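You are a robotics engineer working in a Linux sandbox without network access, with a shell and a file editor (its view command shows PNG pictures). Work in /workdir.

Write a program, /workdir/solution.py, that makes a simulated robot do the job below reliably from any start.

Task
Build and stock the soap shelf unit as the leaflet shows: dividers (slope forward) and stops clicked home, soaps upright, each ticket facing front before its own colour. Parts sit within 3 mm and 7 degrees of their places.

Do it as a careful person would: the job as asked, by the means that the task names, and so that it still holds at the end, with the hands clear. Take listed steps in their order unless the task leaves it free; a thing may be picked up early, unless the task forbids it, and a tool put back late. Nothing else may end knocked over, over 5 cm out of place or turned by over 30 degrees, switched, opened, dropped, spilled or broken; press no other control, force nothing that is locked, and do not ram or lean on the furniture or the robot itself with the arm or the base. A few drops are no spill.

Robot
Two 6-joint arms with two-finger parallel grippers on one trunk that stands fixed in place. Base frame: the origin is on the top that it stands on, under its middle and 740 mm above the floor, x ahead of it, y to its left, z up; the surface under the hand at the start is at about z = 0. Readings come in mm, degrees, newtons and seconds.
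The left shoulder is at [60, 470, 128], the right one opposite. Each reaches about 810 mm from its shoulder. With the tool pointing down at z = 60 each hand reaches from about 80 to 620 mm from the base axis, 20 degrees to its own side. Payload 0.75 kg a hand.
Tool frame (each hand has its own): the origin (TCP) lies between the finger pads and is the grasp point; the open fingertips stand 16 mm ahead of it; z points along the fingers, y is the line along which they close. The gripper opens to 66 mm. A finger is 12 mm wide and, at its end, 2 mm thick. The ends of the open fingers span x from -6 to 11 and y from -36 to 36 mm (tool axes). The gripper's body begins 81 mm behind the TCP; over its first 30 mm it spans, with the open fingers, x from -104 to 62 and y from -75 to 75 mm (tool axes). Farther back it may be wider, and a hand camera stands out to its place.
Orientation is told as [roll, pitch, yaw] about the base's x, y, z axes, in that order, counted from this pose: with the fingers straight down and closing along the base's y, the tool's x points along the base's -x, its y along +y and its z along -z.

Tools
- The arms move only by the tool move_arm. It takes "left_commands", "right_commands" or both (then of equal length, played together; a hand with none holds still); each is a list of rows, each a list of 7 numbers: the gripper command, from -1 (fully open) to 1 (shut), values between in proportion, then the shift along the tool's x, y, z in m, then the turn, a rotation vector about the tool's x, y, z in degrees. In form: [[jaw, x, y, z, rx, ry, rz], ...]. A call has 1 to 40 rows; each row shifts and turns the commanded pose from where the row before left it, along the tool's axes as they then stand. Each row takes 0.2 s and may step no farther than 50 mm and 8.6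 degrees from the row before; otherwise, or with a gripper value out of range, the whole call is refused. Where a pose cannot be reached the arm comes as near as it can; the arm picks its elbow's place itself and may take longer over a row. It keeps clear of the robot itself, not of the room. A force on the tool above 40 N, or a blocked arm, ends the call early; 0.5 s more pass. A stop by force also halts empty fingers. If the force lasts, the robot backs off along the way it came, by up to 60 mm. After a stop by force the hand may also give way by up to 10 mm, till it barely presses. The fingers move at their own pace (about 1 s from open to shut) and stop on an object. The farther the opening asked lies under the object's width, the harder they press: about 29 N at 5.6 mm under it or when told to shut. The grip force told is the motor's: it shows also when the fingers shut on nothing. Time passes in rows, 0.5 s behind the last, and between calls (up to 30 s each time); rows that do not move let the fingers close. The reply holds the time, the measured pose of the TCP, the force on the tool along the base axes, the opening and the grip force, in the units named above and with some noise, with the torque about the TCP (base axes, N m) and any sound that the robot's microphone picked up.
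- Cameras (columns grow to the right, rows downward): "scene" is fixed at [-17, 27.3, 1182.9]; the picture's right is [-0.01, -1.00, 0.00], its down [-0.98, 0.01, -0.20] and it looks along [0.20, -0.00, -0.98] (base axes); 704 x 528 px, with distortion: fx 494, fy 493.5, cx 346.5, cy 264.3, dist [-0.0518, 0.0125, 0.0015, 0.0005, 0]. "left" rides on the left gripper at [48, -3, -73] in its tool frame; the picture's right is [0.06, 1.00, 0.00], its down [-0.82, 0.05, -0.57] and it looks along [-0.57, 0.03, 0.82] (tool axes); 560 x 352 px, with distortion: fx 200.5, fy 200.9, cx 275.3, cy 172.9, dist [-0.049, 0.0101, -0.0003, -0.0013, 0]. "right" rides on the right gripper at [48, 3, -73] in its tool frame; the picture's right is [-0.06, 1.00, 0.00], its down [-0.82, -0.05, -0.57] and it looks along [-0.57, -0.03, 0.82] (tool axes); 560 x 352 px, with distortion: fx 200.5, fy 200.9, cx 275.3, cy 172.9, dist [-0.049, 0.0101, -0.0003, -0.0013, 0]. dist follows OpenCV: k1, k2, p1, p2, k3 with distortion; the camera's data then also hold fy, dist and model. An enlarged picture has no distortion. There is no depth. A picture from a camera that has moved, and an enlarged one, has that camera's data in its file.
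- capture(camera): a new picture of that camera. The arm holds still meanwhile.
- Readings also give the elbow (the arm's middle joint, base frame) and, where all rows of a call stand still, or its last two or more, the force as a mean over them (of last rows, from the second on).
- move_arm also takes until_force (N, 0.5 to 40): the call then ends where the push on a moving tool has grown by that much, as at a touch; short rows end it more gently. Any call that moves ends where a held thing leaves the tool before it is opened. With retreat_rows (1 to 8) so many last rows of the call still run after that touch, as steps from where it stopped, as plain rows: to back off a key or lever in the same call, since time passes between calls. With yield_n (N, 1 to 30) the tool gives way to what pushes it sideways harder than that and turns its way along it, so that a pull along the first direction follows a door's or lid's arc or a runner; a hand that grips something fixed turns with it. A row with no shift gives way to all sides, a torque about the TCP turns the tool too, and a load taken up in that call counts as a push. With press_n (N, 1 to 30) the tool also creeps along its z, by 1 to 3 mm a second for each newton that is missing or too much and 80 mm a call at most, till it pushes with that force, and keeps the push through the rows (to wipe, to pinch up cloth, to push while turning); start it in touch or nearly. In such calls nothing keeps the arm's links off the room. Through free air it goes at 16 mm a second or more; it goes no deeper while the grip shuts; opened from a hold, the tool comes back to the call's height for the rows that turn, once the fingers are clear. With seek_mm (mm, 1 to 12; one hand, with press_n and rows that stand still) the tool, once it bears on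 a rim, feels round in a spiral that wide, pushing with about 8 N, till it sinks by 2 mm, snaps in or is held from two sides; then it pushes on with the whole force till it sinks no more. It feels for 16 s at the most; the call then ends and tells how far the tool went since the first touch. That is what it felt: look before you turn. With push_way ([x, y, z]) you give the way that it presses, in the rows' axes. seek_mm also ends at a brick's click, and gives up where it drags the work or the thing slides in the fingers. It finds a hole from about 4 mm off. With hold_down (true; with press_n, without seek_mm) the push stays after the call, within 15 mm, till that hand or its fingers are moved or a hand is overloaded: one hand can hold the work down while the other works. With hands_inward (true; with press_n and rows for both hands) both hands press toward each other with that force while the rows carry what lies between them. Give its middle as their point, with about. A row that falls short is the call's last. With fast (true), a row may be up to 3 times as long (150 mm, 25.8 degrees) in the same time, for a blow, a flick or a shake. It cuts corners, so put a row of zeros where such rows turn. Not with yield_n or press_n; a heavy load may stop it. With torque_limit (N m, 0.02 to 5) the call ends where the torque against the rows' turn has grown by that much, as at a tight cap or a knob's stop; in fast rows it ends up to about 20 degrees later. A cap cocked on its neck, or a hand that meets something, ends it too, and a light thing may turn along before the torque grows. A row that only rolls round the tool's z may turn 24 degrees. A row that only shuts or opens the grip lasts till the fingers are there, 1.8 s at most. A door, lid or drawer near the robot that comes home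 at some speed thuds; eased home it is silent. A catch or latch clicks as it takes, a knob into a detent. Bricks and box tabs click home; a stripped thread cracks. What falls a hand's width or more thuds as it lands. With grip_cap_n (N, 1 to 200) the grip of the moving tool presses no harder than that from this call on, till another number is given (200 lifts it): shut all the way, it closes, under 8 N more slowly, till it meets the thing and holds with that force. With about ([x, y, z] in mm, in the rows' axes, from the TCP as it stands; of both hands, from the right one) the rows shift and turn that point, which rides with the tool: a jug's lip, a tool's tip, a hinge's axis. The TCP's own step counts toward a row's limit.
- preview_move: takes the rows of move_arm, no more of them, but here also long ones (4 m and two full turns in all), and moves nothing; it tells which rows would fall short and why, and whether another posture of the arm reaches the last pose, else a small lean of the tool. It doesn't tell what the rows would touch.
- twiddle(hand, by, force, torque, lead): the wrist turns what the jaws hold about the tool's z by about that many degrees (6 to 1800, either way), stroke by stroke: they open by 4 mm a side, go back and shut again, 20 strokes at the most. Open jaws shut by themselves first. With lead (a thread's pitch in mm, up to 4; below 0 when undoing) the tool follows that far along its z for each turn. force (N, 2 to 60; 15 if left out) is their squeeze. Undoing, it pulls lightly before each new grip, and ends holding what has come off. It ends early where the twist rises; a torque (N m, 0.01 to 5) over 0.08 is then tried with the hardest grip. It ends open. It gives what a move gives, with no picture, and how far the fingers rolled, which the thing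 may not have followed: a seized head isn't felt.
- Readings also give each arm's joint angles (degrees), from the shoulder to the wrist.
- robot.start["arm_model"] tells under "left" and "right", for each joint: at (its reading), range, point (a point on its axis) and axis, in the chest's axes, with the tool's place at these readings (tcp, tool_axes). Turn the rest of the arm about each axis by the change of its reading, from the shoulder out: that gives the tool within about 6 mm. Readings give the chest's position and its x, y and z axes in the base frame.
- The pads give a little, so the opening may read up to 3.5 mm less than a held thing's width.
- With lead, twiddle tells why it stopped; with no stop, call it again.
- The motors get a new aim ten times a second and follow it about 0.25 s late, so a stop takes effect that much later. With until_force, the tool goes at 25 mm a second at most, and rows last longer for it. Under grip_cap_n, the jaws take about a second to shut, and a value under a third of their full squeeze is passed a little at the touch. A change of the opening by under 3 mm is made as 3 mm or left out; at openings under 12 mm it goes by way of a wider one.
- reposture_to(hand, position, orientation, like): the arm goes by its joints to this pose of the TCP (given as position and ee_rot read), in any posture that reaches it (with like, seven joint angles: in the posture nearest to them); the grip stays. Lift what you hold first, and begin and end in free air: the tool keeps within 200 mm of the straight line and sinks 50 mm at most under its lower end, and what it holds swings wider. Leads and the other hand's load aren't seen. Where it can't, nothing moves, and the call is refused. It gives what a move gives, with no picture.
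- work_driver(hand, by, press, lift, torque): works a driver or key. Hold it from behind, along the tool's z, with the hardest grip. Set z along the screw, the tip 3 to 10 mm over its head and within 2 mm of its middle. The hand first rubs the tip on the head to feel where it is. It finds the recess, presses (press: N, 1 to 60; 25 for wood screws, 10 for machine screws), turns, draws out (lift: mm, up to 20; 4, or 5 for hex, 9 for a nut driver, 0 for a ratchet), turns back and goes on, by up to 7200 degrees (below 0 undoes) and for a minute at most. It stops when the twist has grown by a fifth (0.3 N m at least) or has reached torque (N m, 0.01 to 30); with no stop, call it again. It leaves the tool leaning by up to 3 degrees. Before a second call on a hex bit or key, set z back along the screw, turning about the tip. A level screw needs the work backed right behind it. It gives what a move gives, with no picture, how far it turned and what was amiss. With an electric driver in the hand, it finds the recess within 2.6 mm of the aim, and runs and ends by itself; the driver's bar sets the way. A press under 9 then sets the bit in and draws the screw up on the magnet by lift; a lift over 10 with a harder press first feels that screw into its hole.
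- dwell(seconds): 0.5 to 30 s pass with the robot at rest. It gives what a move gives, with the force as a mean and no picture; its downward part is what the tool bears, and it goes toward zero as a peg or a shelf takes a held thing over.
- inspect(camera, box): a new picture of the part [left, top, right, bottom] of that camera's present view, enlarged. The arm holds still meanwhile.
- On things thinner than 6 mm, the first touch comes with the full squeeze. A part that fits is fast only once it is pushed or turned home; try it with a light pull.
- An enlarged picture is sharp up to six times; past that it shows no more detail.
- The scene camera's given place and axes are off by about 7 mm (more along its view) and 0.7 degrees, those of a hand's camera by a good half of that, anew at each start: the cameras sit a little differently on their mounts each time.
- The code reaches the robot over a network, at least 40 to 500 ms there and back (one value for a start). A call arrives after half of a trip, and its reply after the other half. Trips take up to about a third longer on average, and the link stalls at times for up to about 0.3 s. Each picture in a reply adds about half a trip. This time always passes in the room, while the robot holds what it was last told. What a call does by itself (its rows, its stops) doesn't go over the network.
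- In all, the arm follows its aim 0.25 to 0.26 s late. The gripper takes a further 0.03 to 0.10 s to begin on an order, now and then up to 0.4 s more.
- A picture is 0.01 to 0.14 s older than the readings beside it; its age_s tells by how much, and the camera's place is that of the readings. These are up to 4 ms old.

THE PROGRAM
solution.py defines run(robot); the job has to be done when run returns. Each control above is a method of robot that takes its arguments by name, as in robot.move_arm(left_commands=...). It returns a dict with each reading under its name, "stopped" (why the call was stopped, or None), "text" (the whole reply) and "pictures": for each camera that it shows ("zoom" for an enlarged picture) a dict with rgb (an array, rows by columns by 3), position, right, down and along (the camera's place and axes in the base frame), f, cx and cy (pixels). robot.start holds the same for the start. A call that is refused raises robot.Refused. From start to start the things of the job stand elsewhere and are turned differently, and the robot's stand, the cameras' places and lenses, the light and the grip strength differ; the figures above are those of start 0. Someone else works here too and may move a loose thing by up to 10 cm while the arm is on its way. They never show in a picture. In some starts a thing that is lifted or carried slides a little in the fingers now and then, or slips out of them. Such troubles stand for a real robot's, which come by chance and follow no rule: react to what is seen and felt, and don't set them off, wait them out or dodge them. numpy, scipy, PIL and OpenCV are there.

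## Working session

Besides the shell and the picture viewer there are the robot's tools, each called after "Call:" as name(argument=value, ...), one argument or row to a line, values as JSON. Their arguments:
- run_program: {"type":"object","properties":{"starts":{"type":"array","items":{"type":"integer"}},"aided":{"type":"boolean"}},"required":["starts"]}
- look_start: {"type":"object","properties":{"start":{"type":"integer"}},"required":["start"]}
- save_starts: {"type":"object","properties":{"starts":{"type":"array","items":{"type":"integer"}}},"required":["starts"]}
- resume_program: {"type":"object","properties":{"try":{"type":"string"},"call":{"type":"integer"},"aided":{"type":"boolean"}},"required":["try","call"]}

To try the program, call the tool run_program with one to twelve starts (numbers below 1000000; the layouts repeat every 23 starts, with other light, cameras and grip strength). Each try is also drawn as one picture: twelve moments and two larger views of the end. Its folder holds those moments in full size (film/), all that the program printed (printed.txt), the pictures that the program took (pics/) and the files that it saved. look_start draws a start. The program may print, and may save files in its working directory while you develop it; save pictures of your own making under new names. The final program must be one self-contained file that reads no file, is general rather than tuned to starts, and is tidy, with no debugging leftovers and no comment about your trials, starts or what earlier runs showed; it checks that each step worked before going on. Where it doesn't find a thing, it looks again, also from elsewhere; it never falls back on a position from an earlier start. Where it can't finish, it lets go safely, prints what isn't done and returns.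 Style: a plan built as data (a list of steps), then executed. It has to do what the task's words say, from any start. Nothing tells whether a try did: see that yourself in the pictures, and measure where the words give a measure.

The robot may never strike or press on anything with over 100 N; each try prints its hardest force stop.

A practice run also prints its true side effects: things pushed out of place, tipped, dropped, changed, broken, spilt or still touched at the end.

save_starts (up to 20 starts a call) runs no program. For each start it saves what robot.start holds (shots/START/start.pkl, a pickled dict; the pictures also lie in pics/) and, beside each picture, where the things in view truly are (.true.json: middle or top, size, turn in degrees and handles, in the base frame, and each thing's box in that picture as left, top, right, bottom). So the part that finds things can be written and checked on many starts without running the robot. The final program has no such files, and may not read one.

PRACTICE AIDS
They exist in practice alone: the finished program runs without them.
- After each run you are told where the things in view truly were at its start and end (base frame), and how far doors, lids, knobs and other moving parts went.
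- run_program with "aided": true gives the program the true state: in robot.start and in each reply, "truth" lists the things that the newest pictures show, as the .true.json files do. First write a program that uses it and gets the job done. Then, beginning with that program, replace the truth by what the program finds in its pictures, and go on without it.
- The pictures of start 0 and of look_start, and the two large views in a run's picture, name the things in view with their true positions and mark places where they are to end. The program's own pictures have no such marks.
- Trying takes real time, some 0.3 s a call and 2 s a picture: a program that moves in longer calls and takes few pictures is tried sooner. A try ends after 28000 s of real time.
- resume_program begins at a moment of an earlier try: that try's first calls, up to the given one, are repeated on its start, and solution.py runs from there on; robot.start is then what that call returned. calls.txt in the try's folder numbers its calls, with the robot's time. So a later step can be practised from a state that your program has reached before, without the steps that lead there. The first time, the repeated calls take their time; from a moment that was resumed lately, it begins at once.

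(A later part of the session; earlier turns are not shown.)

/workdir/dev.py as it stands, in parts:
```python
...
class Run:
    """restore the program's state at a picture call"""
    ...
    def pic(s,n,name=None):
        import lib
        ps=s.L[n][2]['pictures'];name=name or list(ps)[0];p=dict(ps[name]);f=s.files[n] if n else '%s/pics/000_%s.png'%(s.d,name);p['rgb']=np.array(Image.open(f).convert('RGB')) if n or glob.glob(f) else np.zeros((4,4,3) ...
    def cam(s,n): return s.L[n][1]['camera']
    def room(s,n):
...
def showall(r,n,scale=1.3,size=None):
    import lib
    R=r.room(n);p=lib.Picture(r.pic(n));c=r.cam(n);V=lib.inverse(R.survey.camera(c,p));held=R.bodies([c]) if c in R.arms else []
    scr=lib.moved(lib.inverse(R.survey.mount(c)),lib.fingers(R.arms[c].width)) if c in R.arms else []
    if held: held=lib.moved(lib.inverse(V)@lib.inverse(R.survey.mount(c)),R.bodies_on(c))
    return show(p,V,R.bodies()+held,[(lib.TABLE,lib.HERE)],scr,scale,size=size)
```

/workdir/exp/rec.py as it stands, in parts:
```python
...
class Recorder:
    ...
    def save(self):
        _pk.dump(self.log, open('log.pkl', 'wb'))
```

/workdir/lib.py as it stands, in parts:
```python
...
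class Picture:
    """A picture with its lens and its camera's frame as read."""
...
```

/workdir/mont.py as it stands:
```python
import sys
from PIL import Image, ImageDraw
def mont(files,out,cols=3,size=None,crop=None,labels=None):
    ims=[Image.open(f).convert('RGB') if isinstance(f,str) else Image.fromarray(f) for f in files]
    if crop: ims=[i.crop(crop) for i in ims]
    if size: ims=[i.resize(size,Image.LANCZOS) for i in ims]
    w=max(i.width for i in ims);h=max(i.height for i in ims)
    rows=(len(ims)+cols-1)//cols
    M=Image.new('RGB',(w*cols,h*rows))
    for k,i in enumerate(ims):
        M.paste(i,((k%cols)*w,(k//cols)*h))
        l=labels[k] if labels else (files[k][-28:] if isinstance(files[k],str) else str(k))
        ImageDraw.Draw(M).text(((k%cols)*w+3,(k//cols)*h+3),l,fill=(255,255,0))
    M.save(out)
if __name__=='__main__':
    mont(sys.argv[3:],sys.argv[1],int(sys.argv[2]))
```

View /workdir/runs/024_start46/film.png

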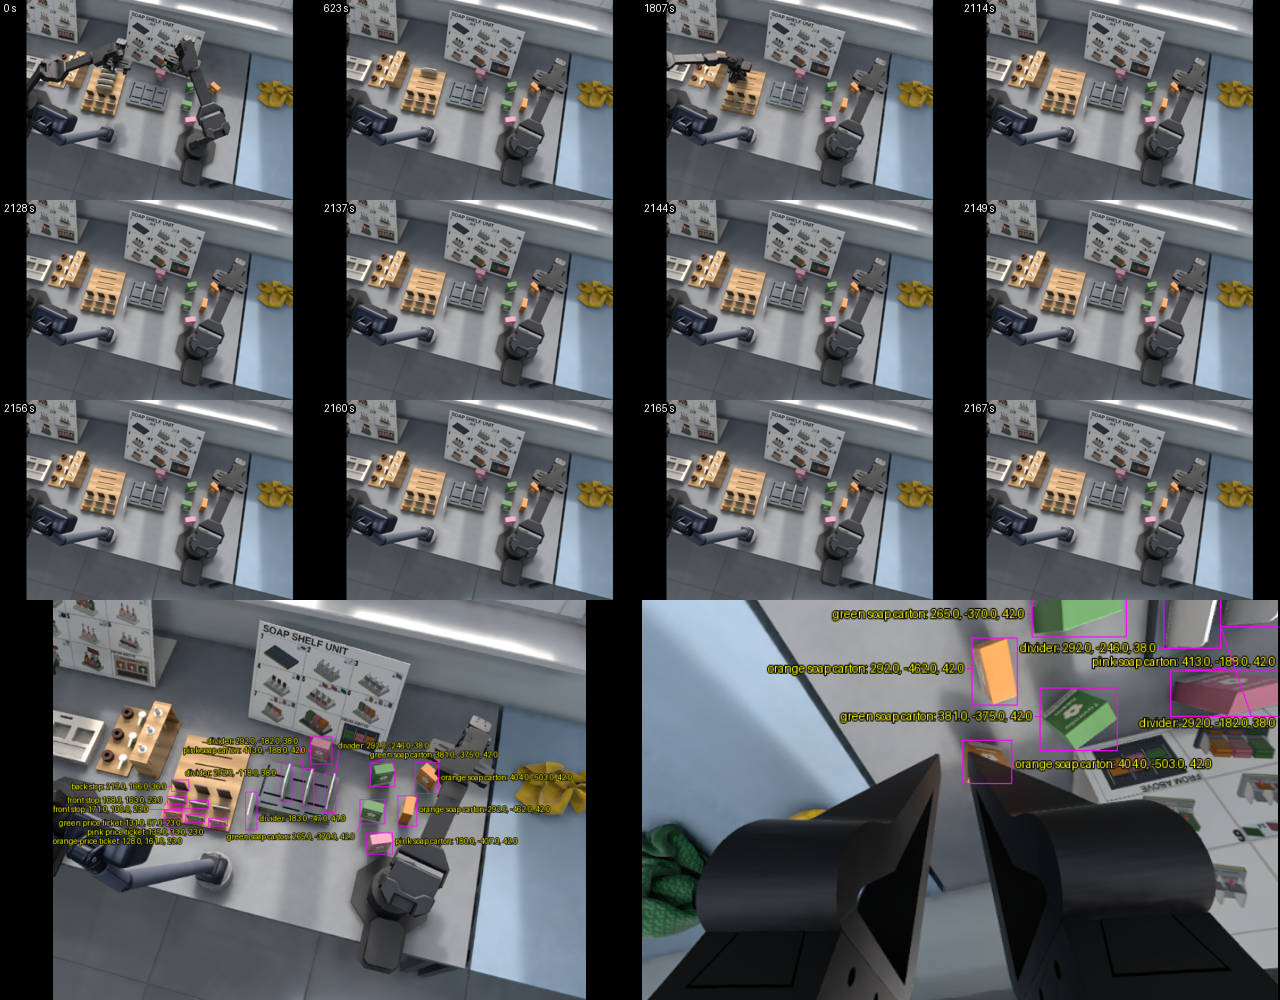

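```bash
cd /workdir && sed -n 70,235p runs/024_start46/log.txt | cut -c1-150
```

```text
  55    92 STEP divider 2 from the right
  56    92 soaps [('g', 377, -374, 25), ('g', 260, -368, -2), ('p', 409, -186, 174), ('p', 175, -404, 22), ('o', 399, -501, 147), ('o', 288, -461, 89)
  56    92 HOP right rack [166.   0.] -> base [  9.1 -32. ] 4/22/16 yaw 90 4.00
  57    98   travel [-1.8 -0.3 -2.8 -0.8  0.6  0.1]
  58    98   fit right rack [-0.3 -0.2  0.1  0.   0.   0. ] 901 0.85
  59    99   go [-0.3  0.6 -1.7  0.   0.1 -0.1]
  60    99   fit right rack [ 0.2 -0.1  0.   0.   0.   0. ] 794 0.83
  60    99   settle 0 [ 0.  -0.1 -1.3  0.  -0.1 -0.1] -> [ 0.  -0.1 -1.3  0.  -0.1 -0.1]
  61   102   go [ 0.   0.2  2.   0.   0.  -0.1]
  62   102   fit right rack [ 0.2 -0.2  0.1  0.   0.   0. ] 347 0.69
  63   103   settle 1 [ 0.3 -0.3  2.5  0.1 -0.2 -0.2] -> [-0.3 -0.4 -1.3 -0.1 -0.1  0. ]
  66   106   jaw 0 2.90 31.20 [-0.7 -0.1 -1.6  0.   0.  -0.1]
  67   108   go [-0.5  0.3  1.3  0.3  0.1  0. ]
  67   108   held [ 0.  -0.7 -2.3 -0.1  0.   0. ]
  68   114   travel [-1.3 -0.3  0.4  0.   0.2  0.1]
  69   114   fit right base [-0.2  0.2  0.2 -0.1  0.  -0.1] 1247 0.88
  70   114   hold 2.9 divider [-0.2  0.   0.   0.1  0.  -0.2] 135 0.46  
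  71   117   go [-1.5 -0.2 -0.6 -0.1  0.3  0.2]
  72   117   fit right base [ 0.1  0.1  0.1 -0.2  0.1  0. ] 930 0.86
  73   117   hold 2.9 divider [-0.2 -0.1  0.   0.2  0.  -0.1] 136 0.51  
  73   117   REGRIP
  74   118   go [-0.7 -0.1  0.3  0.   0.   0.3]
  75   120   go [ 0.  -1.  -0.6 -0.1 -0.1  0. ]
  76   121   push 5 [0.  0.  0.1 0.  0.  0. ] [-2.9 -3.   8.9]
  78   123   jaw 13 12.90 0.10 [-0.1 -0.3 -0.3  0.1  0.   0.1]
  79   124   go [ 0.6 -0.1  0.6  0.3 -0.4 -0.1]
  82   127   jaw 0 2.90 31.00 [ 0.  -0.4 -0.4  0.1  0.   0. ]
  83   127   fit right base [ 0.1 -0.2  0.  -0.1  0.1  0.1] 803 0.82
  84   127   hold 2.9 divider [ 0.  -0.5  0.   0.  -0.1 -0.3] 103 0.66  
  85   129   go [ 0.1 -0.6  0.8  0.1 -0.3  0.2]
  85   129   regripped [ 0.2 -0.3  2.8 -0.5 -0.1 -0.1]
  86   130   settle 1 [ 0.1 -8.6  0.9  0.1 -0.3  0.2] -> [ 0.3  0.1  0.6  0.2 -0.6  0. ]
  87   131   go [ 0.  -0.4 -0.6  0.2 -0.2 -0.1]
  88   132   push 5 [ 0.7  0.6  2.2 -0.3 -0.1  0.1] [-3.7 -2.6  3.6]
  89   133   !! None snap []
  89   133   push 12 [0.5 0.  0.9 0.  0.1 0.1] [ 4.3  4.1 19. ]
  90   134   seat True (0, 0) -0.08
  91   135   jaw 13 12.90 0.10 [-0.1 -0.3 -0.2  0.1 -0.1 -0.1]
  92   137   go [-0.2 -0.6  0.2  0.   0.2  0.1]
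  92   137   put [0. 0. 0. 0. 0. 0.]
  92   137 STEP END divider 2 from the right
  92   137 STEP divider 3 from the right
  93   137 soaps [('g', 377, -374, 25), ('g', 260, -368, -2), ('p', 409, -186, 174), ('p', 175, -404, 22), ('o', 399, -501, 147), ('o', 288, -461, 89)
  93   137 HOP right rack [202.   0.] -> base [ 9.1 32. ] 4/22/24 yaw 90 5.91
  94   143   travel [ 0.4  0.2  2.9  0.2  0.  -0.2]
  95   143   fit right rack [ 0.1  0.1  0.1  0.  -0.1  0. ] 661 0.85
  96   145   go [-0.2 -0.7 -3.5 -0.1  0.1 -0.2]
  97   145   fit right rack [0.1 0.1 0.  0.  0.  0. ] 543 0.83
  98   146   settle 1 [ 0.1 -1.3 -3.3  0.   0.  -0.2] -> [ 0.1  0.7 -2.9  0.3  0.  -0.2]
  99   148   go [-1.4  0.  -0.4  0.1  0.2  0. ]
 100   148   fit right rack [ 0.4  0.4 -0.6  0.1 -0.2 -0.1] 240 0.75
 100   148   settle 0 [-0.8 -0.7  0.   0.3  0.  -0.1] -> [-0.8 -0.7  0.   0.3  0.  -0.1]
 103   152   jaw 0 2.90 30.80 [-1.   0.3 -0.4 -0.1 -0.2  0.1]
 104   153   go [-0.3 -0.1  1.9  0.3  0.1 -0.2]
 104   153   held [ 0.  -1.  -4.2  0.   0.   0. ]
 105   159   travel [-1.3  0.8  0.4  0.1  0.   0.2]
 106   159   fit right base [-0.2  0.2  0.   0.  -0.1  0. ] 1075 0.83
 107   159   hold 2.9 divider [ 0.1 -4.2 -5.9 -3.7  0.  -0.3] 114 0.57 SLID 
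 108   162   go [-0.4 -0.1 -1.1 -0.2  0.  -0.1]
 109   162   fit right base [-0.1  0.2  0.2  0.  -0.1  0. ] 835 0.76
 110   162   hold 2.9 divider [-0.3 -4.2 -3.9 -3.7  0.4 -0.2] 126 0.64 SLID 
 110   162   REGRIP
 111   163   go [-0.8  0.7  0.  -0.1  0.2 -0.1]
 112   165   go [-0.2 -0.9 -0.7 -0.2  0.   0.1]
 113   166   push 5 [ 1.5  0.3  3.8 -0.3 -0.2  0.1] [0.2 0.5 7.8]
 115   168   jaw 13 12.90 0.10 [-0.1  0.1 -0.5  0.   0.   0. ]
 116   169   go [-0.2 -0.9 -0.1  0.  -0.2 -0.2]
 119   172   jaw 0 2.90 30.90 [-0.1 -0.7 -1.3  0.1  0.  -0.1]
 120   172   fit right base [ 0.1 -0.1  0.2 -0.1  0.   0.1] 608 0.74
 121   172   hold 2.9 divider [ 0.   0.   0.   0.   0.2 -1. ] 76 0.33  
 122   174   go [ 0.6 -0.5  0.9  0.2 -0.2  0. ]
 122   174   regripped [ 0.   8.1 13.7  7.2 -0.4  0.5]
 123   175   settle 1 [ 0.7 -8.5  0.9  0.2 -0.2  0. ] -> [ 1.  -0.2  1.4  0.3 -0.7 -0.1]
 124   176   go [-1.4  0.1 -3.8 -0.2  0.   0.1]
 125   178   push 5 [0.7 0.4 0.9 0.  0.1 0. ] [6.  5.9 9.7]
 126   178   push 12 [ 1.4  0.1  1.   0.1 -0.1  0.1] [ 2.9  3.1 17.8]
 127   180   push 18 [ 0.  -0.3  0.1  0.1  0.1  0. ] [ 7.4  8.2 29.5]
 128   181   push 24 [0.1 0.  0.  0.1 0.1 0. ] [ 3.6  2.1 32.5]
 129   182   push 29 [ 0.3 -0.2  0.5  0.1  0.1  0.2] [ 6.4  6.  38.9]
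 130   183   !! stopped in row 2 (right hand): the force on the tool passed its limit at 40 N (the readings are from after the stop); the commanded po
 130   183   push 34 [0.1 0.1 0.3 0.  0.1 0. ] [2.7 2.1 0.6]
 131   184   seat False (0, 0) 3.35
 132   185   go [-1.4 -2.4 -8.2 -1.   0.5  0. ]
 133   186   go [-1.1 -2.4 -8.5 -1.1  0.7  0. ]
 134   186   fit right base [ 0.2  0.   0.   0.  -0.1  0. ] 1084 0.78
 135   186   hold 2.9 divider [-0.1 -1.4 -7.7 -1.7  0.2 -0.4] 106 0.62 SLID 
 136   188   go [ 0.1 -1.5 -5.1 -0.7  0.3 -0.1]
 137   188   fit right base [ 0.   0.3  0.1  0.  -0.1  0. ] 923 0.78
 138   188   hold 2.9 divider [-0.1 -1.2 -2.1 -1.6  0.2 -0.1] 100 0.61 SLID 
 138   188   REGRIP
 139   190   go [-0.6  0.5 -3.2 -0.2  0.3  0.4]
 140   192   go [-0.5  0.2 -0.6 -0.1  0.   0. ]
 141   192   push 5 [ 1.9  0.6  3.2 -0.4 -0.3  0.1] [0.3 0.3 3.3]
 143   194   jaw 13 12.90 0.10 [ 0.1  0.  -0.3  0.   0.1  0. ]
 144   196   go [-0.2 -0.9 -1.6 -0.3 -0.3  0.1]
 147   199   jaw 0 2.90 30.40 [ 0.1 -0.3 -1.2  0.   0.1 -0.1]
 148   199   fit right base [ 0.3 -0.1  0.   0.   0.   0. ] 610 0.72
 149   199   hold 2.9 divider [ 0.3  0.   0.   0.   0.  -0.6] 96 0.20  
 150   200   go [-0.6 -0.4 -0.9  0.1 -0.2  0.2]
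 150   200   regripped [ 0.1  0.9  8.8  3.2 -0.4  0.5]
 151   201   settle 1 [-0.6 -8.4 -0.9  0.1 -0.2  0.2] -> [-0.7 -1.1 -1.1 -0.3 -0.1  0. ]
 152   203   go [-1.7 -1.  -4.8 -0.4  0.   0. ]
 153   204   push 5 [ 1.1  1.   1.6  0.  -0.1  0.4] [-4.7 -5.8  6.1]
 154   205   push 12 [ 1.5  0.3  1.5 -0.1 -0.1  0.1] [-0.1  0.1 16. ]
 155   206   push 18 [ 0.  -0.1  0.1  0.1  0.   0. ] [ 1.4 -0.4 24.2]
 156   207   push 24 [ 0.  -0.3  0.   0.1  0.   0. ] [ 4.8  5.3 34.2]
 157   208   push 29 [ 0.  -0.1  0.1  0.   0.   0.1] [-0.3 -0.2 35.3]
 158   209   !! stopped in row 2 (right hand): the force on the tool passed its limit at 40 N (the readings are from after the stop); the commanded po
 158   209   push 34 [0.1 0.  0.2 0.  0.1 0. ] [1.1 1.6 1.3]
 159   210   seat False (0, 0) 3.92
 160   211   go [-1.  -0.5 -0.7 -0.2 -0.2  0.3]
 161   213   go [-0.1 -0.6 -0.7  0.1  0.   0.2]
 162   213   fit right base [ 0.   0.1  0.2  0.  -0.1  0. ] 1077 0.79
 163   213   hold 2.9 divider [ 0.1  0.  -0.1  0.  -0.1 -0.7] 79 0.24  
 164   215   go [-0.4  0.  -0.9 -0.1 -0.1  0. ]
 165   215   fit right base [ 0.1 -0.1  0.3  0.   0.   0. ] 730 0.73
 166   215   hold 2.9 divider [ 0.  -0.9 -8.3 -0.4 -0.1 -0.5] 126 0.59 SLID 
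 166   215   REGRIP
 167   217   go [ 0.1 -0.2 -0.6 -0.2  0.2  0. ]
 168   218   go [ 0.6 -0.3 -0.4  0.  -0.1  0.1]
 169   219   push 5 [ 1.3  1.3  4.3 -0.4 -0.4  0.2] [4.2 5.1 8.1]
 171   221   jaw 13 12.90 0.10 [-0.4 -0.9 -0.1  0.1 -0.2 -0.2]
 172   222   go [ 0.9  0.1 -0.6  0.1 -0.4 -0.1]
 175   225   jaw 0 2.90 30.70 [ 0.1 -0.4 -0.2  0.1  0.1 -0.2]
 176   225   fit right base [ 0.  -0.2  0.1 -0.1  0.   0. ] 595 0.72
 177   225   hold 2.9 divider [ 0.1  0.   0.   0.   0.  -0.5] 76 0.11  
 178   227   go [ 0.3 -0.4 -0.7  0.  -0.1  0. ]
 178   227   regripped [ 0.   0.2 10.   0.2  0.1  0.5]
 179   228   settle 1 [-1.7 -8.5 -0.7  0.  -0.1  0. ] -> [ 0.5 -0.2  0.7 -0.2 -0.4 -0.1]
 180   230   go [-1.8  0.2 -2.9 -0.3  0.1  0. ]
 181   231   push 5 [ 0.3  0.6  0.3  0.   0.  -0.2] [-2.9 -4.1  7.3]
 182   232   push 12 [0.9 0.  0.9 0.  0.  0.1] [ 6.8  5.4 20.1]
 183   233   push 18 [ 0.  -0.2  0.   0.1  0.   0. ] [ 2.3  3.5 25.3]
 184   234   push 24 [ 0.  -0.2  0.1  0.1  0.   0. ] [ 8.4  6.4 35.4]
 185   235   push 29 [0.2 0.  0.4 0.1 0.1 0.1] [ 1.6  0.4 36.7]
 186   236   !! stopped in row 2 (right hand): the force on the tool passed its limit at 40 N (the readings are from after the stop); the commanded po
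 186   236   push 34 [ 0.7 -0.1  1.8  0.1  0.1  0.1] [-0.4 -0.2 -0.1]
 187   237   seat False (0, 2) 1.86
 188   238   go [-0.1 -0.5 -2.1 -0.4  0.   0.1]
 189   240   go [ 0.2  0.  -1.8  0.  -0.3  0. ]
 190   240   fit right base [ 0.  -0.1  0.2  0.  -0.1  0. ] 1085 0.81
 191   240   hold 2.9 divider [ 0.1  0.  -0.2  0.  -0.1 -0.5] 111 0.22  
 192   242   go [ 0.7  0.5 -0.6 -0.1 -0.1 -0.4]
 193   242   fit right base [ 0.1 -0.1  0.   0.  -0.1  0. ] 702 0.71
 194   242   hold 2.9 divider [ 0.2 -0.9 -7.4 -0.5 -0.1 -0.7] 108 0.56 SLID 
 194   242   REGRIP
 195   244   go [ 0.7  0.5  0.3  0.3  0.1 -0.2]
 196   245   go [ 0.1  0.4 -0.1  0.1  0.1  0. ]
 197   246   push 5 [ 1.1  1.   4.3 -0.2 -0.2  0.2] [-0.2 -1.1  5.4]
 199   248   jaw 13 12.90 0.10 [ 0.3  0.1  0.1 -0.1  0.1  0. ]
 200   249   go [-0.3  0.5 -0.2  0.4 -0.2  0.1]
 203   252   jaw 0 2.90 31.40 [-0.4 -0.2 -0.7  0.  -0.1 -0.1]
 204   252   fit right base [-0.2 -0.1  0.1  0.   0.   0. ] 632 0.75
 205   252   hold 2.9 divider [ 0.3  0.   0.   0.  -0.1 -0.8] 77 0.19  
 206   254   go [-0.9 -0.4 -0.7  0.2  0.   0.3]
 206   254   regripped [-0.2  2.6  7.   1.   0.1  0.7]
 207   255   settle 1 [ 1.1 -8.4 -0.7  0.2  0.   0.3] -> [-0.2 -0.3  0.2  0.2 -0.5  0.2]
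 208   257   go [-1.9  0.2 -2.7 -0.3  0.2  0. ]
 209   258   push 5 [1.2 0.4 1.2 0.1 0.1 0. ] [ 0.1 -1.   5.7]
 210   259   push 12 [0.4 0.2 0.2 0.1 0.  0. ] [ 6.3  6.8 20.8]
 211   260   push 18 [ 0.  -0.2  0.1  0.2  0.1  0.1] [ 8.1  8.1 29.5]
 212   261   push 24 [ 0.  -0.1  0.   0.   0.   0. ] [ 8.7  8.2 34.7]
 213   262   push 29 [0.  0.1 0.1 0.1 0.1 0. ] [ 6.9  5.7 38.7]
 214   263   !! stopped in row 2 (right hand): the force on the tool passed its limit at 40 N (the readings are from after the stop); the commanded po
 214   263   push 34 [ 0.9 -0.1  1.5  0.1  0.2  0. ] [-0.5 -1.  -1. ]
 215   264   seat False (0, -2) 1.47
```

```bash
cd /workdir && sed -n '585,$p' runs/024_start46/log.txt | grep  "STEP\|HOP\|TROUBLE\|seat\|LOSE\|ONWARD\|LAY\|SEEK" | cut -c1-130 | head -110
```

```text
 579   622 ONWARD right -> rack [130.   0.]
 601   652   seat False (0, 0) 6.54
 624   675   seat True (0, 0) 3.99
 627   678 HOP right rack [238.   0.] -> base [ 9.1 32. ] 4/22/-32 yaw -90 8.09
 647   709   seat True (0, 0) 0.25
 649   712 STEP END divider 3 from the right
 649   712 STEP divider 4 from the right
 650   712 HOP left rack [130.   0.] -> base [ 9.1 96. ] 4/22/24 yaw -90 4.05
 684   757   seat False (0, 0) 7.73
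 707   778   seat False (0, 0) 8.06
 735   805   seat False (0, 2) 3.46
 759   827   seat False (0, -2) 8.34
 783   849   seat False (1.5, 0) 6.88
 806   870   seat False (-1.5, 0) 6.70
 835   898   seat False (0, 4) 1.03
 858   920   seat False (0, -4) 5.78
 886   947   seat False (0, 0) 1.46
 888   950 TROUBLE carry_out a divider does not go into its place
 896   958 ONWARD left -> base [ 9.1 96. ]
 918   988   seat False (0, 0) 7.65
 946  1014   seat False (0, 0) 1.69
 971  1038   seat False (0, 2) 8.47
 994  1059   seat False (0, -2) 6.69
1017  1080   seat False (1.5, 0) 7.40
1040  1102   seat False (-1.5, 0) 7.65
1068  1128   seat False (0, 4) 0.13
1096  1155   seat False (0, -4) 0.44
1120  1177   seat False (0, 0) 7.05
1122  1180 TROUBLE carry_out a divider does not go into its place
1130  1188 ONWARD left -> rack [238.   0.]
1152  1216   seat False (0, 0) 6.61
1175  1238   seat False (0, 0) 6.39
1198  1261   seat False (0, 2) 6.35
1221  1284   seat False (0, -2) 6.31
1244  1306   seat False (1.5, 0) 8.53
1267  1328   seat False (-1.5, 0) 8.01
1290  1351   seat False (0, 4) 5.64
1313  1373   seat False (0, -4) 4.85
1336  1396   seat False (0, 0) 5.57
1338  1399 TROUBLE carry_out a divider does not go into its place
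1345  1406 ONWARD left -> rack [202.   0.]
1367  1433   seat False (0, 0) 5.50
1390  1457   seat False (0, 0) 5.62
1414  1480   seat False (0, 2) 5.94
1437  1502   seat False (0, -2) 4.92
1460  1525   seat False (1.5, 0) 7.62
1483  1547   seat False (-1.5, 0) 5.40
1507  1571   seat False (0, 4) 6.38
1531  1595   seat False (0, -4) 4.74
1555  1618   seat False (0, 0) 4.53
1557  1622 TROUBLE carry_out a divider does not go into its place
1564  1628 ONWARD left -> rack [166.   0.]
1587  1657   seat False (0, 0) 5.27
1610  1679   seat False (0, 0) 5.36
1634  1702   seat False (0, 2) 5.12
1658  1726   seat False (0, -2) 5.31
1681  1748   seat False (1.5, 0) 7.66
1704  1771   seat False (-1.5, 0) 6.89
1716  1783   seat False (0, 4) 7.91
1727  1794   seat False (0, -4) 7.71
1750  1817   seat False (0, 0) 4.98
1752  1820 TROUBLE carry_out a divider does not go into its place
1759  1827 ONWARD left -> rack [130.   0.]
1770  1844   seat False (0, 0) 4.10
1782  1856   seat True (0, 0) 3.51
1785  1860 HOP right rack [130.   0.] -> base [ 9.1 96. ] 4/22/16 yaw 90 8.20
1823  1913   seat False (0, 0) 2.41
1852  1941   seat False (0, 0) -1.01
1875  1962   seat False (0, 2) 7.22
1903  1989   seat False (0, -2) -0.33
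1931  2016   seat False (1.5, 0) -4.12
1954  2038   seat False (-1.5, 0) 8.75
1981  2063   seat False (0, 4) -12.46
1996  2078 LOSE DIVIDER right [288.2 -46.   16.7]
1996  2078 TROUBLE regrip the fingers missed a divider
2008  2104 SEEK False rack
2010  2104 TROUBLE advance no divider was found
2017  2113 TROUBLE advance no divider was found
2023  2113 TROUBLE advance no divider was found
2023  2113 TROUBLE carry_out divider 4 from the right: no divider was found
2023  2113 STEP divider 4 from the right
2029  2113 TROUBLE advance no divider was found
2035  2113 TROUBLE advance no divider was found
2041  2113 TROUBLE advance no divider was found
2047  2113 TROUBLE advance no divider was found
2053  2113 TROUBLE advance no divider was found
2059  2113 TROUBLE advance no divider was found
2065  2113 TROUBLE advance no divider was found
2071  2113 TROUBLE advance no divider was found
2077  2113 TROUBLE advance no divider was found
2083  2113 TROUBLE advance no divider was found
2083  2113 TROUBLE carry_out divider 4 from the right: no divider was found
```

```bash
cd /workdir && cat > /tmp/v1.py <<'EOF'
import sys; sys.path.insert(0,'/workdir')
from dev import *; from lib import *
r=Run(sys.argv[1]);ims=[]
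for n in map(int,sys.argv[2:]):
    R=r.room(n);p=Picture(r.pic(n));c=r.cam(n);part=R.arms[c].load
    im=p.rgb.astype(float);g=150/np.percentile(im,80);sc=620/max(p.size)
    raw=cv2.resize(np.clip(im*g,0,255).astype(np.uint8),None,fx=sc,fy=sc,interpolation=cv2.INTER_CUBIC)
    o=showall(r,n,size=620);cv2.putText(o,str(n),(5,20),0,.7,(255,255,0),2)
    ims.append((raw,o))
W=[np.vstack([np.pad(x,((0,max(a.shape[0] for a,_ in ims)-x.shape[0]),(0,4),(0,0))) for x in pair]) for pair in ims]
Image.fromarray(np.hstack(W)).save('/tmp/v1.png');print(np.hstack(W).shape)
EOF
python3 /tmp/v1.py 024_start46 70 107 110 121
```

```text
(776, 2496, 3)
```

View /tmp/v1.png

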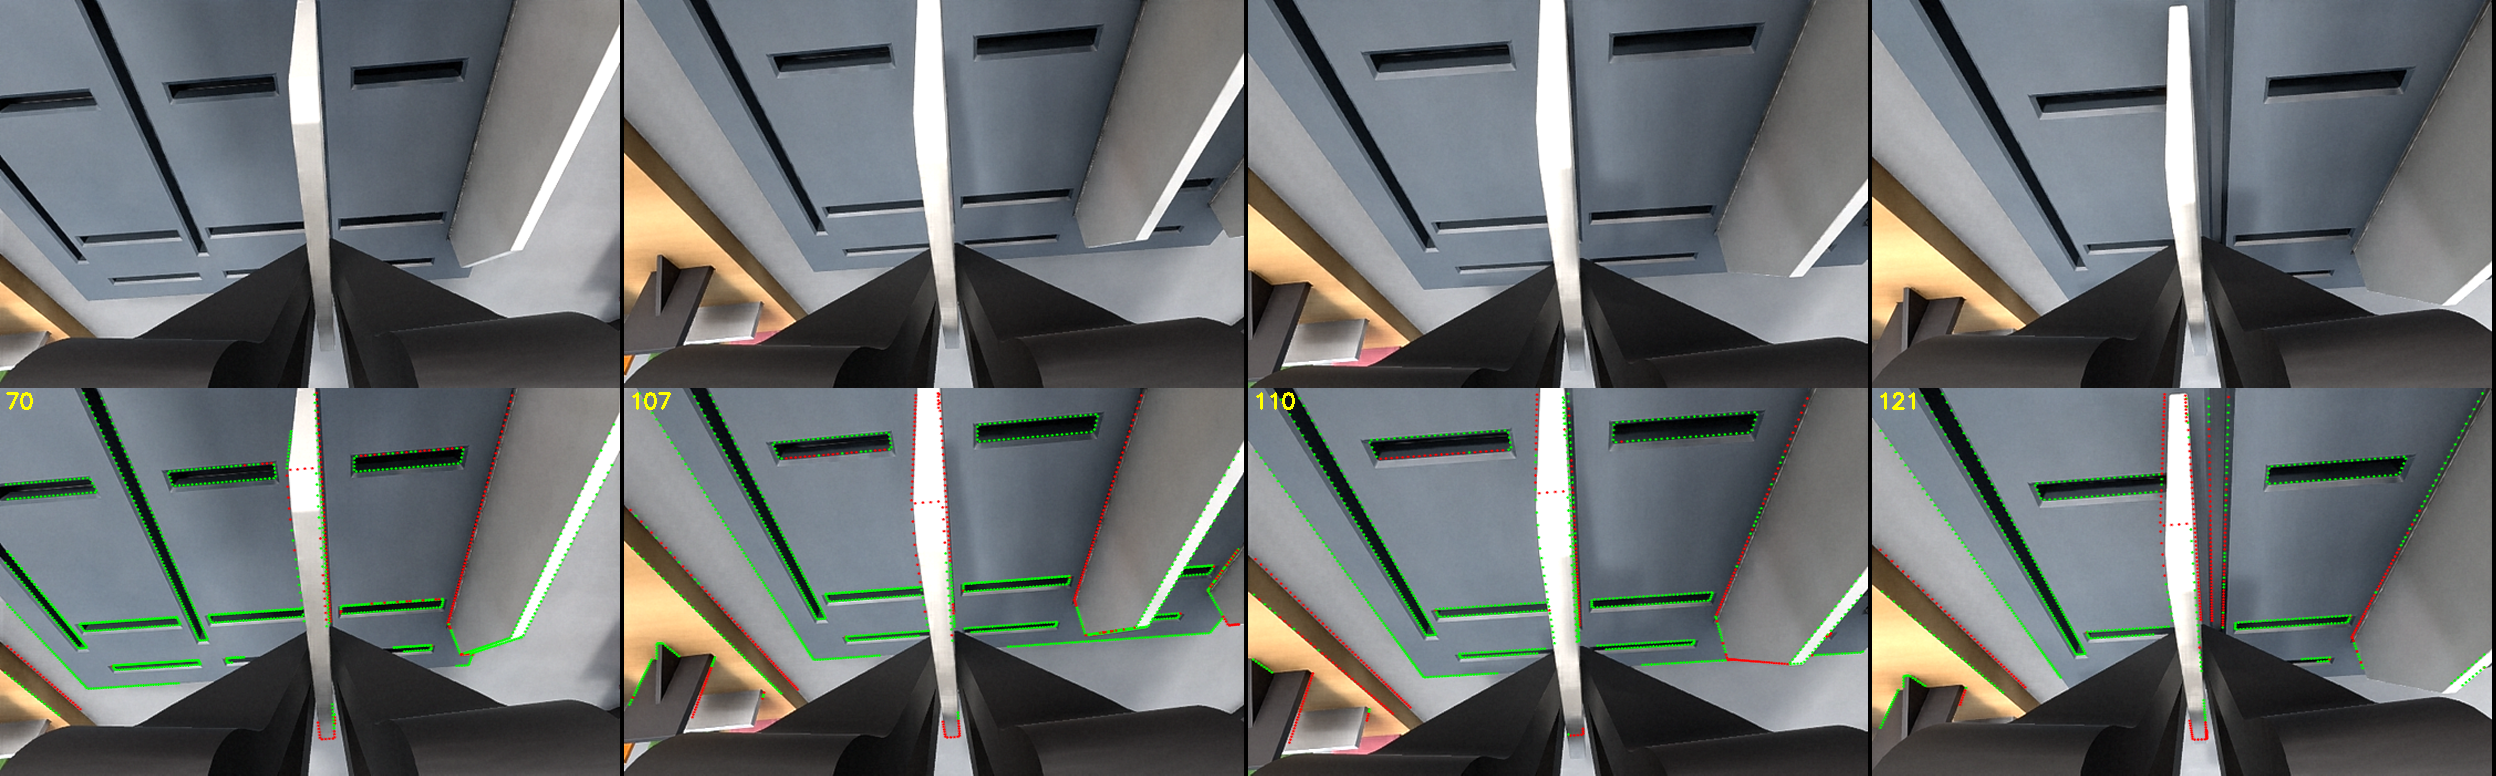

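```bash
cd /workdir && for r in 014 015 016 022 024; do echo "== $r: $(cat runs/${r}_*/log.txt | grep -c 'hold .* \(divider\|stop\|ticket\)') plate holds, $(cat runs/${r}_*/log.txt | grep -c REGRIP) regrips"; done; grep "SLID\|regripped" runs/022_*/log.txt | sed 's/runs.022_//;s/.log.txt//' | cut -c1-160; echo; grep "SLID\|regripped" runs/024_*/log.txt | grep -v start46 | sed 's/runs.024_//;s/.log.txt//' | cut -c1-160
```

```text
== 014: 113 plate holds, 0 regrips
== 015: 418 plate holds, 0 regrips
== 016: 292 plate holds, 0 regrips
== 022: 412 plate holds, 37 regrips
== 024: 591 plate holds, 94 regrips
start23:  90   150   regripped [ 0.  -0.1  2.1  0.1  0.   0. ]
start23: 228   382   regripped [ 0.   1.7 -0.8  0.4  0.   0. ]
start23: 251   410   regripped [ 0.1  0.4  0.  -0.4  0.   0.1]
start23: 375   609   hold 1.8 ticket [-0.1  1.8  0.1  0.3 -0.1 -0.5] 130 0.99 SLID true-believed [ 2.2 -2.9  1. ] yaw -90.0 tilt 0
start23: 390   627   regripped [ 0.  -3.   0.  -0.5  0.   0. ]
start23: 413   661   hold 1.8 ticket [-0.2  1.2 -0.3  0.4  0.  -0.5] 113 0.98 SLID true-believed [ 2.1 -2.3  0.6] yaw -90.0 tilt 0
start23: 427   677   hold 1.8 ticket [-0.2  0.4 -0.5  0.4 -0.1 -0.4] 112 0.99 SLID true-believed [ 1.9 -1.6 -0. ] yaw -90.0 tilt 0
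start23: 428   680   regripped [ 0.  -0.8  0.6  0.1  0.   0.1]
start26: 224   334   hold 2.9 front stop [ 0.3  3.9  3.4  3.7 -0.2 -0.4] 106 0.90 SLID true-believed [ 1.2 -3.4 -3.7] yaw -82.0 tilt 0
start26: 235   344   hold 2.9 front stop [ 0.2 -3.1 -0.2 -0.4  0.1  0.3] 92 0.91 SLID true-believed [ 0.6 -0.6  0.1] yaw -81.0 tilt 0
start26: 236   346   regripped [-0.2 -7.1 -3.2 -3.8  0.1  0.4]
start27: 233   325   regripped [ 0.  -1.1 -0.7 -0.3  0.1 -0.4]
start28:  73   115   hold 3.1 divider [ 0.  -0.5  1.4 -0.6  0.   0. ] 135 0.98 SLID true-believed [ 2.3  1.6 -2.3] yaw -90.0 tilt 4
start28:  84   125   hold 3.1 divider [ 0.  -0.1  0.2 -0.1 -0.1 -0.2] 139 0.99 SLID true-believed [ 2.5  1.5 -0.2] yaw -90.0 tilt 1
start28:  85   126   regripped [-0.1  2.5 -2.3  1.   0.   0. ]
start28: 176   253   hold 3.1 front stop [ 0.  -1.2 -1.  -0.9  0.1  0.7] 103 0.89 SLID 
start28: 189   265   hold 3.1 front stop [ 0.   0.2  0.4 -0.5  0.   0.7] 68 0.90 SLID 
start28: 190   267   regripped [0.  0.3 4.5 0.  0.  0. ]
start28: 212   296   hold 3.1 front stop [ 0.1  0.  -3.6  0.  -0.2  0.4] 73 0.81 SLID true-believed [-0.7  3.2  0. ] yaw -90.0 tilt 1
start28: 227   310   regripped [-0.2  1.1  5.   0.8  0.3  0.4]
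start28: 593   816   hold 53.7 soap [-0.1  0.3 -4.1  0.1  0.  -0.2] 275 0.89 SLID true-believed [-2.4  0.5 -0. ] yaw -179.0 tilt 0
start29: 203   300   regripped [0.  1.7 0.  0.5 0.1 0.2]
start29: 265   388   regripped [-0.1 -0.1 -1.   0.2  0.1  0. ]
start31: 132   200   regripped [-0.3 -0.4 -0.9 -0.1  0.2  0.1]
start31: 224   317   regripped [0.  2.9 0.2 0.7 0.1 0.9]
start31: 285   405   regripped [ 0.2 -0.8 -0.2 -0.3 -0.1  0.3]
start31: 323   450   regripped [ 0.1  0.4 -1.1  0.5  0.1  0.6]
start31: 420   593   hold 1.8 ticket [ 0.2  0.  -2.1 -3.1  0.   0. ] 110 0.92 SLID true-believed [ 3.6 -4.8 -2.7] yaw -90.0 tilt 1
start31: 435   608   regripped [-0.1 -1.1  1.9  3.5 -0.2  0.3]
start32:  45    83   hold 2.8 divider [-0.1  0.   0.5 -1.3  0.   0. ] 135 0.93 SLID true-believed [9.2 1.1 0. ] yaw -90.0 tilt 0
start32:  60   101   regripped [ 0.1 -0.1  1.2  1.3  0.   0. ]
start32: 178   295   hold 2.8 divider [ 0.  -0.6  0.2 -1.   0.   0. ] 135 0.93 SLID true-believed [ 6.9 -1.  -0.1] yaw -90.0 tilt 0
start32: 193   312   regripped [0.  0.1 0.5 0.8 0.  0. ]
start32: 250   400   regripped [ 0.1  0.7  1.3 -0.1  0.  -0.1]
start32: 275   441   hold 2.8 front stop [ 0.3 -1.3 -0.6 -0.9 -0.1  0. ] 74 0.72 SLID true-believed [ 4.9 -0.1  0.6] yaw -90.0 tilt 0
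start32: 289   458   regripped [-0.1 -0.9 -0.3  0.6  0.1  0.1]
start33: 133   182   regripped [ 0.   5.  -3.2  1.3  0.  -0.2]
start33: 270   366   regripped [ 0.   0.7  0.3 -0.2 -0.1  0. ]
start33: 307   414   regripped [ 0.3  2.7 -1.7  0.5  0.   0.1]
start33: 520   707   hold 2.0 ticket [ 0.2  0.  -4.6 -0.3 -0.1  0. ] 134 1.00 SLID true-believed [ 0.2  1.6 -0.2] yaw -90.0 tilt 0
start33: 534   719   hold 2.0 ticket [ 0.2 -0.4 -0.6 -0.4  0.   0.1] 136 1.00 SLID true-believed [ 0.1  1.7 -0. ] yaw -90.0 tilt 0
start33: 535   721   regripped [0.  0.3 2.4 0.  0.1 0. ]
start33: 683   925   hold 53.8 soap [ 0.   0.4 -5.1  0.3  0.5 -0.4] 258 0.77 SLID true-believed [ 0.2 -0.8  0.3] yaw 90.0 tilt 0
start34:  45    73   hold 2.9 divider [ 0.  -1.7  5.5 -1.8  0.   0.1] 119 0.85 SLID true-believed [-3.3 -0.3 -4.5] yaw -90.0 tilt 0
start34:  48    75   hold 2.9 divider [ 0.   1.3 -3.8  2.1  0.  -0.1] 115 0.84 SLID true-believed [-3.3 -0.7 -2. ] yaw -90.0 tilt 1
start34:  60    88   regripped [ 0.  -0.5 -0.3  0.   0.   0. ]
start34: 106   158   hold 2.9 divider [-0.2 -1.5  4.8 -2.   0.   0.1] 117 0.85 SLID true-believed [-5.2  0.3 -4.3] yaw -90.0 tilt 0
start34: 109   160   hold 2.9 divider [-0.1  1.2 -2.9  2.1  0.  -0.1] 116 0.73 SLID true-believed [-4.9  0.5 -1.5] yaw -90.0 tilt 2
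start34: 121   172   regripped [-0.1  0.3 -2.   0.1  0.2  0.1]
start34: 169   242   hold 2.9 divider [-0.1  0.   1.2 -2.1  0.   0. ] 125 0.73 SLID true-believed [-2.3  1.6 -0.6] yaw -90.0 tilt 0
start34: 180   252   hold 2.9 divider [-0.3 -1.   0.3 -0.1  0.   0.2] 127 0.75 SLID true-believed [-4.3  1.3  0. ] yaw -90.0 tilt 0
start34: 181   254   regripped [-0.1 -2.3 -3.2  1.6  0.   0. ]
start34: 266   366   regripped [-0.8  0.5 -0.2 -0.2 -0.1 -0.3]
start34: 307   419   regripped [ 0.2 -2.1  1.7  0.4  0.   0.2]
start35: 383   595   hold 1.8 ticket [ 0.   1.2  2.6 -1.4  0.   0.1] 76 1.00 SLID true-believed [ 1.8 -0.4 -2.1] yaw -90.0 tilt 7
start35: 398   611   regripped [ 0.  -2.1 -0.9  0.8  0.  -0.1]
start36: 140   248   hold 3.0 divider [-0.2 -0.3  1.2 -0.2 -0.1  0. ] 158 0.90 SLID true-believed [-5.4 -1.4 -0.2] yaw -90.0 tilt 1
start36: 155   266   regripped [-0.4 -0.1 -1.9  0.1  0.4 -0.1]
start36: 244   415   regripped [-0.1  0.8 -1.5  0.2  0.1  0.3]
start36: 436   723   regripped [ 0.   1.  -1.   2.5  0.   0. ]
start36: 480   797   hold 2.0 ticket [-0.1  1.3 -0.4  0.4  0.2 -0.3] 137 0.98 SLID true-believed [-6.7 -1.7  0.3] yaw -90.0 tilt 0
start36: 494   812   hold 2.0 ticket [ 0.   0.4 -0.5  0.4  0.1 -0.1] 135 0.98 SLID true-believed [-7.2 -1.4  0.1] yaw -90.0 tilt 0
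start36: 495   815   regripped [ 0.1 -0.3 -0.9  0.2 -0.1  0.1]
start38: 238   336   regripped [ 0.  -0.4 -1.3 -0.1 -0.1 -0.4]
start38: 264   372   hold 2.8 front stop [ 0.1 -1.1 -0.7 -1.  -0.1 -0.3] 108 0.75 SLID true-believed [ 1.7 -0.6 -0.5] yaw -90.0 tilt 0
start38: 276   384   regripped [ 0.1  0.4  3.6  0.1 -0.2  0.2]

start37: 295   507   regripped [-0.1  0.3  0.9  0.3  0.   0. ]
start39:  67   134   hold 2.9 divider [-0.2 -1.1  1.6 -0.1  0.  -0.2] 127 0.86 SLID 
start39:  70   137   hold 2.9 divider [ 0.1 -0.2  1.7 -0.4  0.   0. ] 129 0.76 SLID 
start39:  82   153   regripped [ 0.   2.5 -3.1  0.2  0.   0. ]
start39: 104   194   hold 2.9 divider [ 0.1  1.8 -2.7  2.8 -0.1 -0.1] 194 0.98 SLID 
start39: 118   211   hold 2.9 divider [ 0.1  0.1  0.4 -0.2  0.1 -0.1] 151 0.96 SLID 
start39: 119   214   regripped [ 0.   0.7  2.5 -2.6  0.1  0. ]
start39: 422   752   hold 1.8 ticket [ 0.4 -0.4 -4.5 -0.3 -0.2  0.1] 124 0.97 SLID 
start39: 437   772   regripped [-0.1  0.5  5.5  0.3  0.2 -0.1]
start39: 485   852   hold 53.6 soap [-0.9 -0.2 -9.6 -0.1  0.4 -0.5] 275 0.78 SLID 
start40: 231   376   regripped [ 0.  -0.3 -1.4 -0.6  0.  -0.1]
start47: 506   694   hold 53.8 soap [ 0.3  1.2 -1.4  0.3  0.8  0.4] 301 0.96 SLID 
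start48: 346   560   hold 2.9 back stop [-0.2 -0.6 -5.9  0.4  0.3  0.2] 142 0.78 SLID 
start48: 360   576   regripped [ 0.1 -0.7  6.  -0.6 -0.1 -0.2]
start49: 186   310   regripped [ 0.  -1.4 -1.3 -0.4  0.  -0.1]
start49: 224   361   regripped [-0.1 -0.3 -1.9 -0.4  0.  -0.2]
start49: 250   403   hold 3.0 front stop [-0.1  4.2  3.5  4.4  0.   0. ] 86 0.93 SLID 
start49: 261   414   hold 3.0 front stop [ 0.2 -2.8 -0.2 -0.4  0.   0.1] 71 0.87 SLID 
start49: 262   417   regripped [ 0.1 -8.4 -2.1 -4.3 -0.1 -0.1]
start49: 387   608   hold 1.9 ticket [ 0.   1.1 -0.4  0.1  0.3  0. ] 127 0.99 SLID 
start49: 402   625   regripped [ 0.1  0.6  2.2  0.2 -0.3  0. ]
start49: 625   971   hold 53.6 soap [ 1.2 -0.2 -0.2 -0.3 -0.3 -0.7] 283 0.85 SLID 
start50: 220   336   hold 2.9 front stop [0.2 1.8 1.8 0.8 0.  0. ] 54 0.77 SLID 
start50: 232   348   regripped [-0.2 -0.7  0.  -0.5  0.   0. ]
start50: 408   612   hold 1.7 ticket [0.1 1.6 0.1 0.6 0.  0. ] 87 1.00 SLID 
start50: 423   627   regripped [ 0.  -2.6  0.  -0.9  0.   0. ]
start51:  70   129   hold 2.8 divider [-1.9 -0.1  1.8  1.5  0.1  0.8] 177 0.65 SLID 
start51:  85   146   regripped [ 1.8 -0.8 -0.2 -1.6  0.  -0.9]
start51: 132   223   hold 2.8 divider [ 0.   1.7 -6.3  2.5  0.   0.2] 148 1.00 SLID 
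start51: 144   237   regripped [ 0.  -1.9  6.1 -2.1  0.   0.1]
start51: 559   887   hold 53.8 soap [ 0.3  0.3 -3.5  0.2  0.  -0.6] 275 0.82 SLID 
start52: 164   290   hold 2.9 divider [ 0.1 -0.9  0.5  0.2  0.   0.2] 148 1.00 SLID 
start52: 179   307   regripped [ 0.   2.  -1.3  0.  -0.1 -0.1]
start52: 253   430   hold 2.9 front stop [ 0.5 -1.7 -0.9 -1.  -0.1  0.2] 107 0.63 SLID 
start52: 267   448   regripped [-0.2  1.3  2.6  0.7  0.2  0.5]
start53: 233   340   regripped [ 0.1  0.6 -2.3 -0.4 -0.1 -0.3]
start53: 419   589   hold 1.9 ticket [ 0.4  1.5 -0.4  0.4 -0.5 -0.1] 105 0.98 SLID 
start53: 434   603   regripped [-0.4 -0.3 -0.5 -0.6  0.7 -0.1]
start54: 139   240   hold 2.9 divider [ 0.1 -0.3  2.2  1.5  0.  -0.1] 162 0.61 SLID 
start54: 154   258   regripped [-0.1  0.3 -2.6 -1.3  0.   0.1]
start54: 214   346   regripped [ 0.2  0.8 -0.6  0.3 -0.2 -0.3]
start54: 250   395   regripped [ 0.3  0.2  0.   0.4 -0.3  0.6]
start54: 311   489   regripped [ 0.7  1.1 -0.1 -0.1 -0.9  0.3]
```

```bash
cd /workdir && python3 - <<'EOF'
import sys; sys.path.insert(0,'/workdir')
from dev import *; from lib import *
r=Run('024_start46');ims=[]
for n in (107,121):
    R=r.room(n);p=Picture(r.pic(n));print(p.size,p.focal)
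    sc=4;o=showall(r,n,scale=sc);raw=cv2.resize(p.rgb,None,fx=sc,fy=sc,interpolation=cv2.INTER_CUBIC)
    c=int(o.shape[1]*.5)
    ims+= [raw[:,c-170:c+170],o[:,c-170:c+170]]
h=min(i.shape[0] for i in ims)
Image.fromarray(np.hstack([i[:h] for i in ims])).save('/tmp/v2.png');print(h)
EOF
```

```text
[560 350] [315.4 315.4]
[560 350] [307. 307.]
1400
```

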